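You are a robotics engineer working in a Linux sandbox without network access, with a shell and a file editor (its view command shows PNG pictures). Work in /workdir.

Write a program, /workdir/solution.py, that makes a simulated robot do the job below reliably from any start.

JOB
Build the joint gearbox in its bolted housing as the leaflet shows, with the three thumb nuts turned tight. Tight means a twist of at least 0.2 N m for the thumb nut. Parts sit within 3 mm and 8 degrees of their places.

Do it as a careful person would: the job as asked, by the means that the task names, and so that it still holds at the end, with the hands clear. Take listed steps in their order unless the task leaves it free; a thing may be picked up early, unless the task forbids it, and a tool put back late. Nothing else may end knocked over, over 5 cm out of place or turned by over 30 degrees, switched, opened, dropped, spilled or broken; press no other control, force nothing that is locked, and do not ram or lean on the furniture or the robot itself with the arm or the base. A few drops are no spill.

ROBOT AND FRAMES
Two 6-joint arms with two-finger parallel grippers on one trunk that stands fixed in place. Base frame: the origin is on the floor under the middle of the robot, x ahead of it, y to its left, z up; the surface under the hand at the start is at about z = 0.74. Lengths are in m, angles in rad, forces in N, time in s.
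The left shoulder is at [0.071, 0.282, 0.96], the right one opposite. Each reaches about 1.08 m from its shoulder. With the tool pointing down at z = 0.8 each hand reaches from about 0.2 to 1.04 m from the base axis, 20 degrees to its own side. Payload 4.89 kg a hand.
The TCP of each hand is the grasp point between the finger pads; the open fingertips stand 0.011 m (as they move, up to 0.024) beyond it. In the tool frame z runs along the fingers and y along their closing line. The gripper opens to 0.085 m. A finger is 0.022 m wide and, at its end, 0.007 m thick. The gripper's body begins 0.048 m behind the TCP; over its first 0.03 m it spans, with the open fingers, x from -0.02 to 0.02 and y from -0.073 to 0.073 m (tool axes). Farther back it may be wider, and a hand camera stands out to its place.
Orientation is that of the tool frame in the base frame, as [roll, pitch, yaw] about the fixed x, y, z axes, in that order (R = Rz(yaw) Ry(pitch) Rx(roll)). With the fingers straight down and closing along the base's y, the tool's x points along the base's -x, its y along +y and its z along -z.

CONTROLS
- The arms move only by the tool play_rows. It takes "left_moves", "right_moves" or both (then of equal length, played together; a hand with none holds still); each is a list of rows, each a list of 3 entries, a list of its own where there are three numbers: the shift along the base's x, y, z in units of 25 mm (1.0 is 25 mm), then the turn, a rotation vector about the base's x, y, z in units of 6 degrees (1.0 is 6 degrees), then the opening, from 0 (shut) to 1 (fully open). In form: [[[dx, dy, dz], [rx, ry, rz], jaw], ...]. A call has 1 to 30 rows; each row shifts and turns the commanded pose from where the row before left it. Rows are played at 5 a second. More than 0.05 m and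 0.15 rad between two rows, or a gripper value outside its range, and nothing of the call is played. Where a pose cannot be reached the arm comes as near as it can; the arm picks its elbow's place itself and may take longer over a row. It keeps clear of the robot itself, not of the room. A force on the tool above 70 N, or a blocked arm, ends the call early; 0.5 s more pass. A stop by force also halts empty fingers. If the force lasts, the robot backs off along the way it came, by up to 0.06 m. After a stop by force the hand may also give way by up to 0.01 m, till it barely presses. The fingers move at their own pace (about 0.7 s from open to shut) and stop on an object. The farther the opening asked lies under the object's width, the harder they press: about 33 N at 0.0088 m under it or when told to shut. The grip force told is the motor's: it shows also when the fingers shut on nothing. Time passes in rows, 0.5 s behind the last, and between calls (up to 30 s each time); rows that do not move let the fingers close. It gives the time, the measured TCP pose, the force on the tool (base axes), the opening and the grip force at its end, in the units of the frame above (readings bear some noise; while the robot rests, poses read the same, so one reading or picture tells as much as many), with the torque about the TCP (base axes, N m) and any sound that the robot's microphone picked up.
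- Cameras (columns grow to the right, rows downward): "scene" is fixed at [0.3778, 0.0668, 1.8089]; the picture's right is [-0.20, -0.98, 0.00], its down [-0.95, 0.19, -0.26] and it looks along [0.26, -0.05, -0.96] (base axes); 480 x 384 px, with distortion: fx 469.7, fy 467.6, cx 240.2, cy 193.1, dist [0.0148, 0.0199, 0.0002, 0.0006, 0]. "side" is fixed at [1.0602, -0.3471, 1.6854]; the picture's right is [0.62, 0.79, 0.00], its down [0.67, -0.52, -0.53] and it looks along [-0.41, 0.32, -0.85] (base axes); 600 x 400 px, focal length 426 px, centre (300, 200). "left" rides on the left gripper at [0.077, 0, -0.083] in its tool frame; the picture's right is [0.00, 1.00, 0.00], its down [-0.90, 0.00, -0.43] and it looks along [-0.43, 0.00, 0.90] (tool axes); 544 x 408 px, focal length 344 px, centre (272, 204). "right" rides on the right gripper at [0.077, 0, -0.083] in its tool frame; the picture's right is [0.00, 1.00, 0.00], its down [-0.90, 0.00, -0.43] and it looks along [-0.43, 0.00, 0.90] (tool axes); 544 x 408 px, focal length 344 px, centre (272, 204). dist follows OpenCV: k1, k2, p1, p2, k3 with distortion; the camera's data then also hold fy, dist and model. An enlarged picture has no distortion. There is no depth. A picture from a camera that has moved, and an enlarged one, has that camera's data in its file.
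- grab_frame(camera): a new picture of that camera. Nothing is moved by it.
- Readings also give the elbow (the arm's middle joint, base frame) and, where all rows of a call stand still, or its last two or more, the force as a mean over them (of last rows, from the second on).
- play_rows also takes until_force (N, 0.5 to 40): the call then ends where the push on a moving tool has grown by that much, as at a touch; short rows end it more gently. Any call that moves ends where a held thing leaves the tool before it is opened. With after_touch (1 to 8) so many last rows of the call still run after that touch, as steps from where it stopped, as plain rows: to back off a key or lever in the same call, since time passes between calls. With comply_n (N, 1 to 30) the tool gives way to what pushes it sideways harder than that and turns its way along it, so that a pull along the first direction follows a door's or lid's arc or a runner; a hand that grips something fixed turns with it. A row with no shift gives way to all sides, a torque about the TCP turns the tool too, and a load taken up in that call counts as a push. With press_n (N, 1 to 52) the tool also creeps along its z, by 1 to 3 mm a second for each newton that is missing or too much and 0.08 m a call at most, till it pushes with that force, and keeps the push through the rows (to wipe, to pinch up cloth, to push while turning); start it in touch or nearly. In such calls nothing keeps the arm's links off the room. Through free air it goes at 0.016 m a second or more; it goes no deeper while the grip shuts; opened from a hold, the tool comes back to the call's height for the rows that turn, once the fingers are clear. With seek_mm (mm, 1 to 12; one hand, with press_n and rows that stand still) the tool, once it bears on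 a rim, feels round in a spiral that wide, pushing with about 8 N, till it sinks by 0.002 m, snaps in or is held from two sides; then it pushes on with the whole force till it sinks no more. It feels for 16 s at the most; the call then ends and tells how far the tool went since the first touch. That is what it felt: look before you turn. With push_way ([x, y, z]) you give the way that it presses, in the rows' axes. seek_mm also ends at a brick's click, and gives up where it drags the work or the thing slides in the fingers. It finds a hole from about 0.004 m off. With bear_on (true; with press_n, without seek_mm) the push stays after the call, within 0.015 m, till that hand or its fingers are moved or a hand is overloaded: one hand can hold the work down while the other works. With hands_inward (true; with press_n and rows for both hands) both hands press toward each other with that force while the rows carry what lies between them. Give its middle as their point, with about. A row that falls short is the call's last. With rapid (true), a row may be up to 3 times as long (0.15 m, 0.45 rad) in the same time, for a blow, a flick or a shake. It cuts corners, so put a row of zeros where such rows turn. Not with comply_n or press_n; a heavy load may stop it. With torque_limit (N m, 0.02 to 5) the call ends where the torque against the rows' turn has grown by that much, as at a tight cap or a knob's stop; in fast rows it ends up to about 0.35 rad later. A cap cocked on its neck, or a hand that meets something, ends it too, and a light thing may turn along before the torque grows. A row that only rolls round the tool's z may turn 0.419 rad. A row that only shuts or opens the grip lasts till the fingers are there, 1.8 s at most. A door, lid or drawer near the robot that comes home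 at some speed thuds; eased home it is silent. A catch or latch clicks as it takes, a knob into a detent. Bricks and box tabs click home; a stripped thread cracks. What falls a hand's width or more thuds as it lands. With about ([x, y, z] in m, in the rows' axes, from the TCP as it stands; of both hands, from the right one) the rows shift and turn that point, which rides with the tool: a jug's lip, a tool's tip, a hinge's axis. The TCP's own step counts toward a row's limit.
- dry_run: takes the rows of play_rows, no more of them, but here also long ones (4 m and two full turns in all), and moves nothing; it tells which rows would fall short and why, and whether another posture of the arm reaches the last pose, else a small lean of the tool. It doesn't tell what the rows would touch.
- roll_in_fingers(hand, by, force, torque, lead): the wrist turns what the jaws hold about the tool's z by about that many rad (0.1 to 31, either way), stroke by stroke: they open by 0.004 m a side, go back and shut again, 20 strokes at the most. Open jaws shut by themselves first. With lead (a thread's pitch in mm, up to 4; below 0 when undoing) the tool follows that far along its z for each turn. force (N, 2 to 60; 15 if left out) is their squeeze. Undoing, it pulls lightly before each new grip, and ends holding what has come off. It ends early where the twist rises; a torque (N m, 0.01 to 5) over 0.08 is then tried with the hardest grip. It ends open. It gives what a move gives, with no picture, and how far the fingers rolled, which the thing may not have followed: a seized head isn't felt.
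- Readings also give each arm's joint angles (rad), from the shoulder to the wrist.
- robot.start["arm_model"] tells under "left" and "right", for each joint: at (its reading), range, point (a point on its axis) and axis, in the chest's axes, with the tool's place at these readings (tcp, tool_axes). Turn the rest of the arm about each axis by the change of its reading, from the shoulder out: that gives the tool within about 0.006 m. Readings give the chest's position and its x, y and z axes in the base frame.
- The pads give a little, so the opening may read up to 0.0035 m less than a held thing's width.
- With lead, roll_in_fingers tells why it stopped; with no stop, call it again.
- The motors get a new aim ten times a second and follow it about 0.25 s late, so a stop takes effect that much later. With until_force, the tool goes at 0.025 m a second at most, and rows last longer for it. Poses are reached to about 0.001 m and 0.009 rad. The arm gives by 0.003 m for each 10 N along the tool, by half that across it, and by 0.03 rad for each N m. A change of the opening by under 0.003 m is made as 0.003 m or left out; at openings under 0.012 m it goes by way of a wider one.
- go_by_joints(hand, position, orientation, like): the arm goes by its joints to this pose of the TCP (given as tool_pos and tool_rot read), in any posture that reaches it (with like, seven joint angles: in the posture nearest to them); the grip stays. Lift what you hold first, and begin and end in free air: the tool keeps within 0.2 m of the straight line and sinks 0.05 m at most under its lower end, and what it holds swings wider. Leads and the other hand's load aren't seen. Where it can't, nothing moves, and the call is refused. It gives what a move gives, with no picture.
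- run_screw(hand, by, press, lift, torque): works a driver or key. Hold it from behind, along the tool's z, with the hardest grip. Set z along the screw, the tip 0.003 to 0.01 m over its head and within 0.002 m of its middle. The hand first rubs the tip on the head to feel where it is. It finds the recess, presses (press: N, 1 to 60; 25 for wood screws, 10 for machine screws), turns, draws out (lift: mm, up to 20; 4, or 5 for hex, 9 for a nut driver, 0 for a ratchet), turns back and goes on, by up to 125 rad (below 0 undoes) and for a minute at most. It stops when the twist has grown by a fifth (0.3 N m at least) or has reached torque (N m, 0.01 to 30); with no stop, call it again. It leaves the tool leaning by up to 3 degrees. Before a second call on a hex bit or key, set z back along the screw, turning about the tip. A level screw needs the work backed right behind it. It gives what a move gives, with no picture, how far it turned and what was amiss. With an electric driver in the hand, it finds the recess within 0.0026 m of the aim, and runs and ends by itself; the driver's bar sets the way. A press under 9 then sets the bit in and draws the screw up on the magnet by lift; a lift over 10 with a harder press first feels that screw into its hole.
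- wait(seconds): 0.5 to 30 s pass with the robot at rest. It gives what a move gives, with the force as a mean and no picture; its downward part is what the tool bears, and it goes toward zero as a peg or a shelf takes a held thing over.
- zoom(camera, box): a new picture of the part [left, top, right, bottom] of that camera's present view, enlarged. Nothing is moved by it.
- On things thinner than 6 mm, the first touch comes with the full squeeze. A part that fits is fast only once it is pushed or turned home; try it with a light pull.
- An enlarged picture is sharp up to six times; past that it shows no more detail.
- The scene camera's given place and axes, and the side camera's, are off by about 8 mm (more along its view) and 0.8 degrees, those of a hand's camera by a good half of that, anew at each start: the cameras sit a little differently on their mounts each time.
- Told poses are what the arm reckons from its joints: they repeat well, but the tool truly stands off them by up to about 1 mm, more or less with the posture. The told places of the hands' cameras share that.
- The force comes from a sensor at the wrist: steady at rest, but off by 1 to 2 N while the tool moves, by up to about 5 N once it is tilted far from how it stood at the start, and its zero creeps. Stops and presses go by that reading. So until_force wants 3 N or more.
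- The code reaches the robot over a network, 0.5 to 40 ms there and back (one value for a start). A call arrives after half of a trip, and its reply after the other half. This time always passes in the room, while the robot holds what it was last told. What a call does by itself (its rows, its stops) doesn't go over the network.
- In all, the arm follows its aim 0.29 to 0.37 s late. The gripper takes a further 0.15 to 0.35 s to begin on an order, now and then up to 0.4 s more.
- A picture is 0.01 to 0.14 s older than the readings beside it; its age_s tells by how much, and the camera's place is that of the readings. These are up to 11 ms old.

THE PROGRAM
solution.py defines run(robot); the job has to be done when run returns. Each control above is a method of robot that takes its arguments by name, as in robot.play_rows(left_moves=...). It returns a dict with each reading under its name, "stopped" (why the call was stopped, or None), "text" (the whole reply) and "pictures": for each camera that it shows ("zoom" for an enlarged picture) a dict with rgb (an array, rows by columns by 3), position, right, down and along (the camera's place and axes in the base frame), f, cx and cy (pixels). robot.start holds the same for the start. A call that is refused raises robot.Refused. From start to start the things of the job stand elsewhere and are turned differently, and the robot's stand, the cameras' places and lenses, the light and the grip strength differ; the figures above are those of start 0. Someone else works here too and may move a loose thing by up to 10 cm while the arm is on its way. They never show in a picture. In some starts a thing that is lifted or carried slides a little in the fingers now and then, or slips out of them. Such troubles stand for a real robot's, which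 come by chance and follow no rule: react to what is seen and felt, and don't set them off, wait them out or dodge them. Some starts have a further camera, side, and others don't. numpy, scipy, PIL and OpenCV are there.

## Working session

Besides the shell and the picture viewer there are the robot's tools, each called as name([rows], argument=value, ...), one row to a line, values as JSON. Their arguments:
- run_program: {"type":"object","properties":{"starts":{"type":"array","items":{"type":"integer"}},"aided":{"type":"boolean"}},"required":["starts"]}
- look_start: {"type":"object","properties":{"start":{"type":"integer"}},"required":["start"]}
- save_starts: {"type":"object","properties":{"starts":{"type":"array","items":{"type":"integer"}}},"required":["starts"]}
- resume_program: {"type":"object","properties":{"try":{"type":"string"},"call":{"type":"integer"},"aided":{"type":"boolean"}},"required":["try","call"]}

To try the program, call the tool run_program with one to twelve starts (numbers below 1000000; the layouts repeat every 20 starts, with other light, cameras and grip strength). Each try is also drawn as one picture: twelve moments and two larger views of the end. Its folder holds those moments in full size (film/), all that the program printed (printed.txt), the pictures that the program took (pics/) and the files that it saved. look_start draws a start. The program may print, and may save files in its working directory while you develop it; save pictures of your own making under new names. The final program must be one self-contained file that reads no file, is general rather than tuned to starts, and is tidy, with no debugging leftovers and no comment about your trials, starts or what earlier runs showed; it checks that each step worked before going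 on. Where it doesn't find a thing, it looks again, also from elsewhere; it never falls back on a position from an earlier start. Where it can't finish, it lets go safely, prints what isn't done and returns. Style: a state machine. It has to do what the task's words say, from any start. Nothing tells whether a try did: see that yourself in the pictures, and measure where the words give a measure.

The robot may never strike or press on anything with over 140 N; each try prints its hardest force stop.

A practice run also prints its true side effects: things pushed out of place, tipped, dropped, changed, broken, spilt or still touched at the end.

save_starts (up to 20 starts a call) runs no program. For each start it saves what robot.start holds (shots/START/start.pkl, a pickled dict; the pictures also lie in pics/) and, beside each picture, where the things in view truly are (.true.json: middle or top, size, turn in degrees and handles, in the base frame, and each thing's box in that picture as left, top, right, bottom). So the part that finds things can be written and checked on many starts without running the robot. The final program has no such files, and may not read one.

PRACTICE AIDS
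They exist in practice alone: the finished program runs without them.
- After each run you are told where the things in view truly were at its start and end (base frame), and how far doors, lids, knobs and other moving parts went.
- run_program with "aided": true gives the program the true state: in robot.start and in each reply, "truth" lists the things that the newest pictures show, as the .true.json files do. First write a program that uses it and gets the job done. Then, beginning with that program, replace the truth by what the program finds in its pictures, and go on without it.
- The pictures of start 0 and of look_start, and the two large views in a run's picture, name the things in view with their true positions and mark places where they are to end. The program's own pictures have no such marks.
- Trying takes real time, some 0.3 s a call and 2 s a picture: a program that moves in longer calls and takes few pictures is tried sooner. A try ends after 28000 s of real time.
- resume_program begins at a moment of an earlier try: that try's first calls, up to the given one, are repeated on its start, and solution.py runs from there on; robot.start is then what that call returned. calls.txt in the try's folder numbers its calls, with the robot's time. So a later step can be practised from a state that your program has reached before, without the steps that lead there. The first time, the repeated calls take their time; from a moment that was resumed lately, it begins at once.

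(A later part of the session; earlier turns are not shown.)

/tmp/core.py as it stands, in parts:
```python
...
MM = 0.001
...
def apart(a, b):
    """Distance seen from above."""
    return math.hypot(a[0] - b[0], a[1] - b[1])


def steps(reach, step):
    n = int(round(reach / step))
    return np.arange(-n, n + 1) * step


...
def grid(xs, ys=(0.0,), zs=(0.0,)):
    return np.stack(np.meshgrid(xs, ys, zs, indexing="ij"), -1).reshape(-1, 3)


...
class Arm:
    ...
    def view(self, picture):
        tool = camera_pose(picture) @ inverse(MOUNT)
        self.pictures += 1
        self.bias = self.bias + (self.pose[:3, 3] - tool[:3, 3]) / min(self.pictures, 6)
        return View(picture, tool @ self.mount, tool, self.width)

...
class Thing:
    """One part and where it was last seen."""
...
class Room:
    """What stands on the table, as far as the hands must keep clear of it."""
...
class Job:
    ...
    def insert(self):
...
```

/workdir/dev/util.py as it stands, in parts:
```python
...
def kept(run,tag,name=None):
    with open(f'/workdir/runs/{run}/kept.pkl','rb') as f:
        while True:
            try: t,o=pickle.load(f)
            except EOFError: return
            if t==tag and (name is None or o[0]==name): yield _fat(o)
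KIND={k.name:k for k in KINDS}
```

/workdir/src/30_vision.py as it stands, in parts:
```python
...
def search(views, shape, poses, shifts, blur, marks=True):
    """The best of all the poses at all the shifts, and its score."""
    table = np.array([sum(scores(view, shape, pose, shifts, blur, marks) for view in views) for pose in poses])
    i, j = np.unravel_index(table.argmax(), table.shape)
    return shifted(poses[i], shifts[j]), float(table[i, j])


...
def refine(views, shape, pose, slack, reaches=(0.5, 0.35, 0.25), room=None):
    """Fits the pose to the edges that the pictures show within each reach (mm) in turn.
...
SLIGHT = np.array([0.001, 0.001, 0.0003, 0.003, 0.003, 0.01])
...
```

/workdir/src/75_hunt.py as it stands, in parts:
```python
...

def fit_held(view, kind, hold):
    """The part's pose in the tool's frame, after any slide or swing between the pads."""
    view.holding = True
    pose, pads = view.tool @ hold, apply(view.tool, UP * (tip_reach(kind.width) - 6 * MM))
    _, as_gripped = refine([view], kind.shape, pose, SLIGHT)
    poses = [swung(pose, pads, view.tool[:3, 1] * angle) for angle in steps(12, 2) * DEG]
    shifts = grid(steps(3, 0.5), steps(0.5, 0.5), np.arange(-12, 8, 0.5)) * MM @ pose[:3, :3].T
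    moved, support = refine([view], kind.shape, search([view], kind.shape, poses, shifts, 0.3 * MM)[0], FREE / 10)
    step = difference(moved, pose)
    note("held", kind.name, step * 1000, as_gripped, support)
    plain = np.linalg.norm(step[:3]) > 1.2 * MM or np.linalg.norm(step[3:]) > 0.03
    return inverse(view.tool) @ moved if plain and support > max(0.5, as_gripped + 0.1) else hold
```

```bash
cd /workdir && python3 - <<'E'
f='src/75_hunt.py'
s=open(f).read()
s=s[:s.index('def fit_held')]+'''def slide_in_fingers(view, room, kind, hold):
    """How far the held part has moved up along its axis between the pads, and the support for that."""
    view.holding = True
    pose = view.tool @ hold
    shifts = grid([0.0], steps(0.5, 0.5), np.arange(-12, 10, 0.25)) * MM
    shifts = shifts @ np.c_[view.tool[:3, :2], pose[:3, 2]].T
    moved, support = refine([view], kind.shape, search([view], kind.shape, [pose], shifts, 0.3 * MM)[0], SLIGHT, room=room)
    return float((moved[:3, 3] - pose[:3, 3]) @ pose[:3, 2]), support


'''
open(f,'w').write(s)
E
cat > /tmp/a.py <<'E'
import sys; sys.path.insert(0,'/workdir/dev')
from util import *
import collections
from multiprocessing import Pool
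def job(run):
    out=[]
    H=next(kept(run,'survey'))[2]; room=Room(H)
    for tag in('held','stuck'):
      for name,v,hold in kept(run,tag):
        s,sup=slide_in_fingers(v,room,KIND[name],hold); out.append((run,tag,name,s*1000,sup))
    for name,v,goal in kept(run,'seated'):
        k=KIND[name]
        p,_=search([v],k.shape,[goal],grid(steps(.5*MM,.5*MM),steps(.5*MM,.5*MM),np.arange(-3,15,.25)*MM),.3*MM)
        p,sup=refine([v],k.shape,p,SLIGHT,room=room); out.append((run,'seated',name,(p[2,3]-goal[2,3])*1000,sup,apart(p[:3,3],goal[:3,3])*1000))
        room.built.append(Thing(k,goal))
    return out
runs=[r for r in sorted(os.listdir('/workdir/runs')) if r[:3] in('012','013')]
print(os.cpu_count())
O=sum(Pool().map(job,runs),[])
R=collections.defaultdict(list)
for o in O:
    R[o[1:3]].append(o[3:])
    if abs(o[3])>1.4 or o[4]<.55: print(o[:3],np.array(o[3:]))
for k,v in R.items(): print(k,*np.percentile(v,[0,50,100],axis=0).T)
E
time OMP_NUM_THREADS=1 python3 /tmp/a.py
```

```text
2
('012_start1', 'held', 'ring pin') [0.16 0.54]
('012_start1', 'held', 'ring pin') [0.47 0.54]
('012_start3', 'seated', 'ring pin') [-1.83  1.    0.66]
('012_start3', 'seated', 'ring pin') [-1.59  1.    0.62]
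('012_start5', 'seated', 'ring pin') [-1.58  0.97  0.69]
('012_start6', 'held', 'ring pin') [0.51 0.5 ]
('012_start7', 'seated', 'spacer') [-1.45  0.97  0.25]
('013_start10', 'held', 'ring pin') [-0.01  0.53]
('013_start11', 'seated', 'ring pin') [-1.4   0.99  0.7 ]
('013_start13', 'held', 'ring pin') [-4.24  0.58]
('013_start13', 'stuck', 'ring pin') [-4.53  0.82]
('013_start14', 'held', 'ring pin') [-5.79  0.63]
('013_start14', 'stuck', 'ring pin') [-5.73  0.76]
('013_start14', 'seated', 'ring pin') [-1.63  0.91  0.67]
('013_start14', 'seated', 'spacer') [-1.74  0.93  0.53]
('013_start14', 'seated', 'spacer') [-1.42  0.95  0.37]
('013_start16', 'seated', 'ring pin') [1.4  0.97 0.4 ]
('013_start16', 'seated', 'spacer') [-1.65  0.93  0.27]
('013_start18', 'held', 'ring pin') [-1.59  0.85]
('013_start19', 'seated', 'ring pin') [-1.64  0.9   0.66]
('013_start19', 'seated', 'ring pin') [-1.68  0.86  0.43]
('013_start9', 'seated', 'ring pin') [-2.11  0.99  0.65]
('013_start9', 'seated', 'ring pin') [-2.65  0.85  0.45]
('held', 'ring pin') [-5.79 -0.06  1.24] [0.5  0.75 0.95]
('held', 'cam') [-0.6   0.07  0.34] [0.79 0.84 0.87]
('held', 'lobed disc') [-0.24  0.29  0.59] [0.8  0.84 0.88]
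('held', 'output flange') [-0.08  0.18  0.58] [0.81 0.84 0.87]
('held', 'spacer') [-0.13  0.26  0.71] [0.66 0.81 0.9 ]
('held', 'gearbox cover') [0.03 0.29 0.65] [0.66 0.8  0.84]
('held', 'thumb nut') [-0.18  0.25  0.8 ] [0.8  0.94 0.99]
('stuck', 'ring pin') [-5.73 -0.5   0.76] [0.63 0.73 0.82]
('stuck', 'cam') [-0.26  0.06  0.44] [0.62 0.68 0.74]
('stuck', 'spacer') [-0.07  0.42  0.75] [0.59 0.67 0.87]
('seated', 'ring pin') [-2.65 -0.36  1.4 ] [0.85 0.98 1.  ] [0.01 0.46 0.73]
('seated', 'cam') [-1.36 -0.23  0.31] [0.73 0.89 0.94] [0.05 0.33 0.62]
('seated', 'lobed disc') [-0.14  0.17  0.51] [0.74 0.79 0.87] [0.22 0.52 0.75]
('seated', 'output flange') [-0.33  0.1   0.42] [0.82 0.88 0.92] [0.05 0.47 0.69]
('seated', 'spacer') [-1.74 -0.17  1.32] [0.81 0.93 0.99] [0.09 0.47 0.99]
('seated', 'gearbox cover') [0.4  0.64 1.02] [0.72 0.75 0.8 ] [0.08 0.6  1.18]
('seated', 'thumb nut') [-0.26  0.32  0.9 ] [0.84 0.92 0.98] [0.02 0.37 0.76]
('stuck', 'gearbox cover') [0.1 0.1 0.1] [0.69 0.69 0.69]
real	0m27.337s
user	0m50.447s
sys	0m1.880s
```

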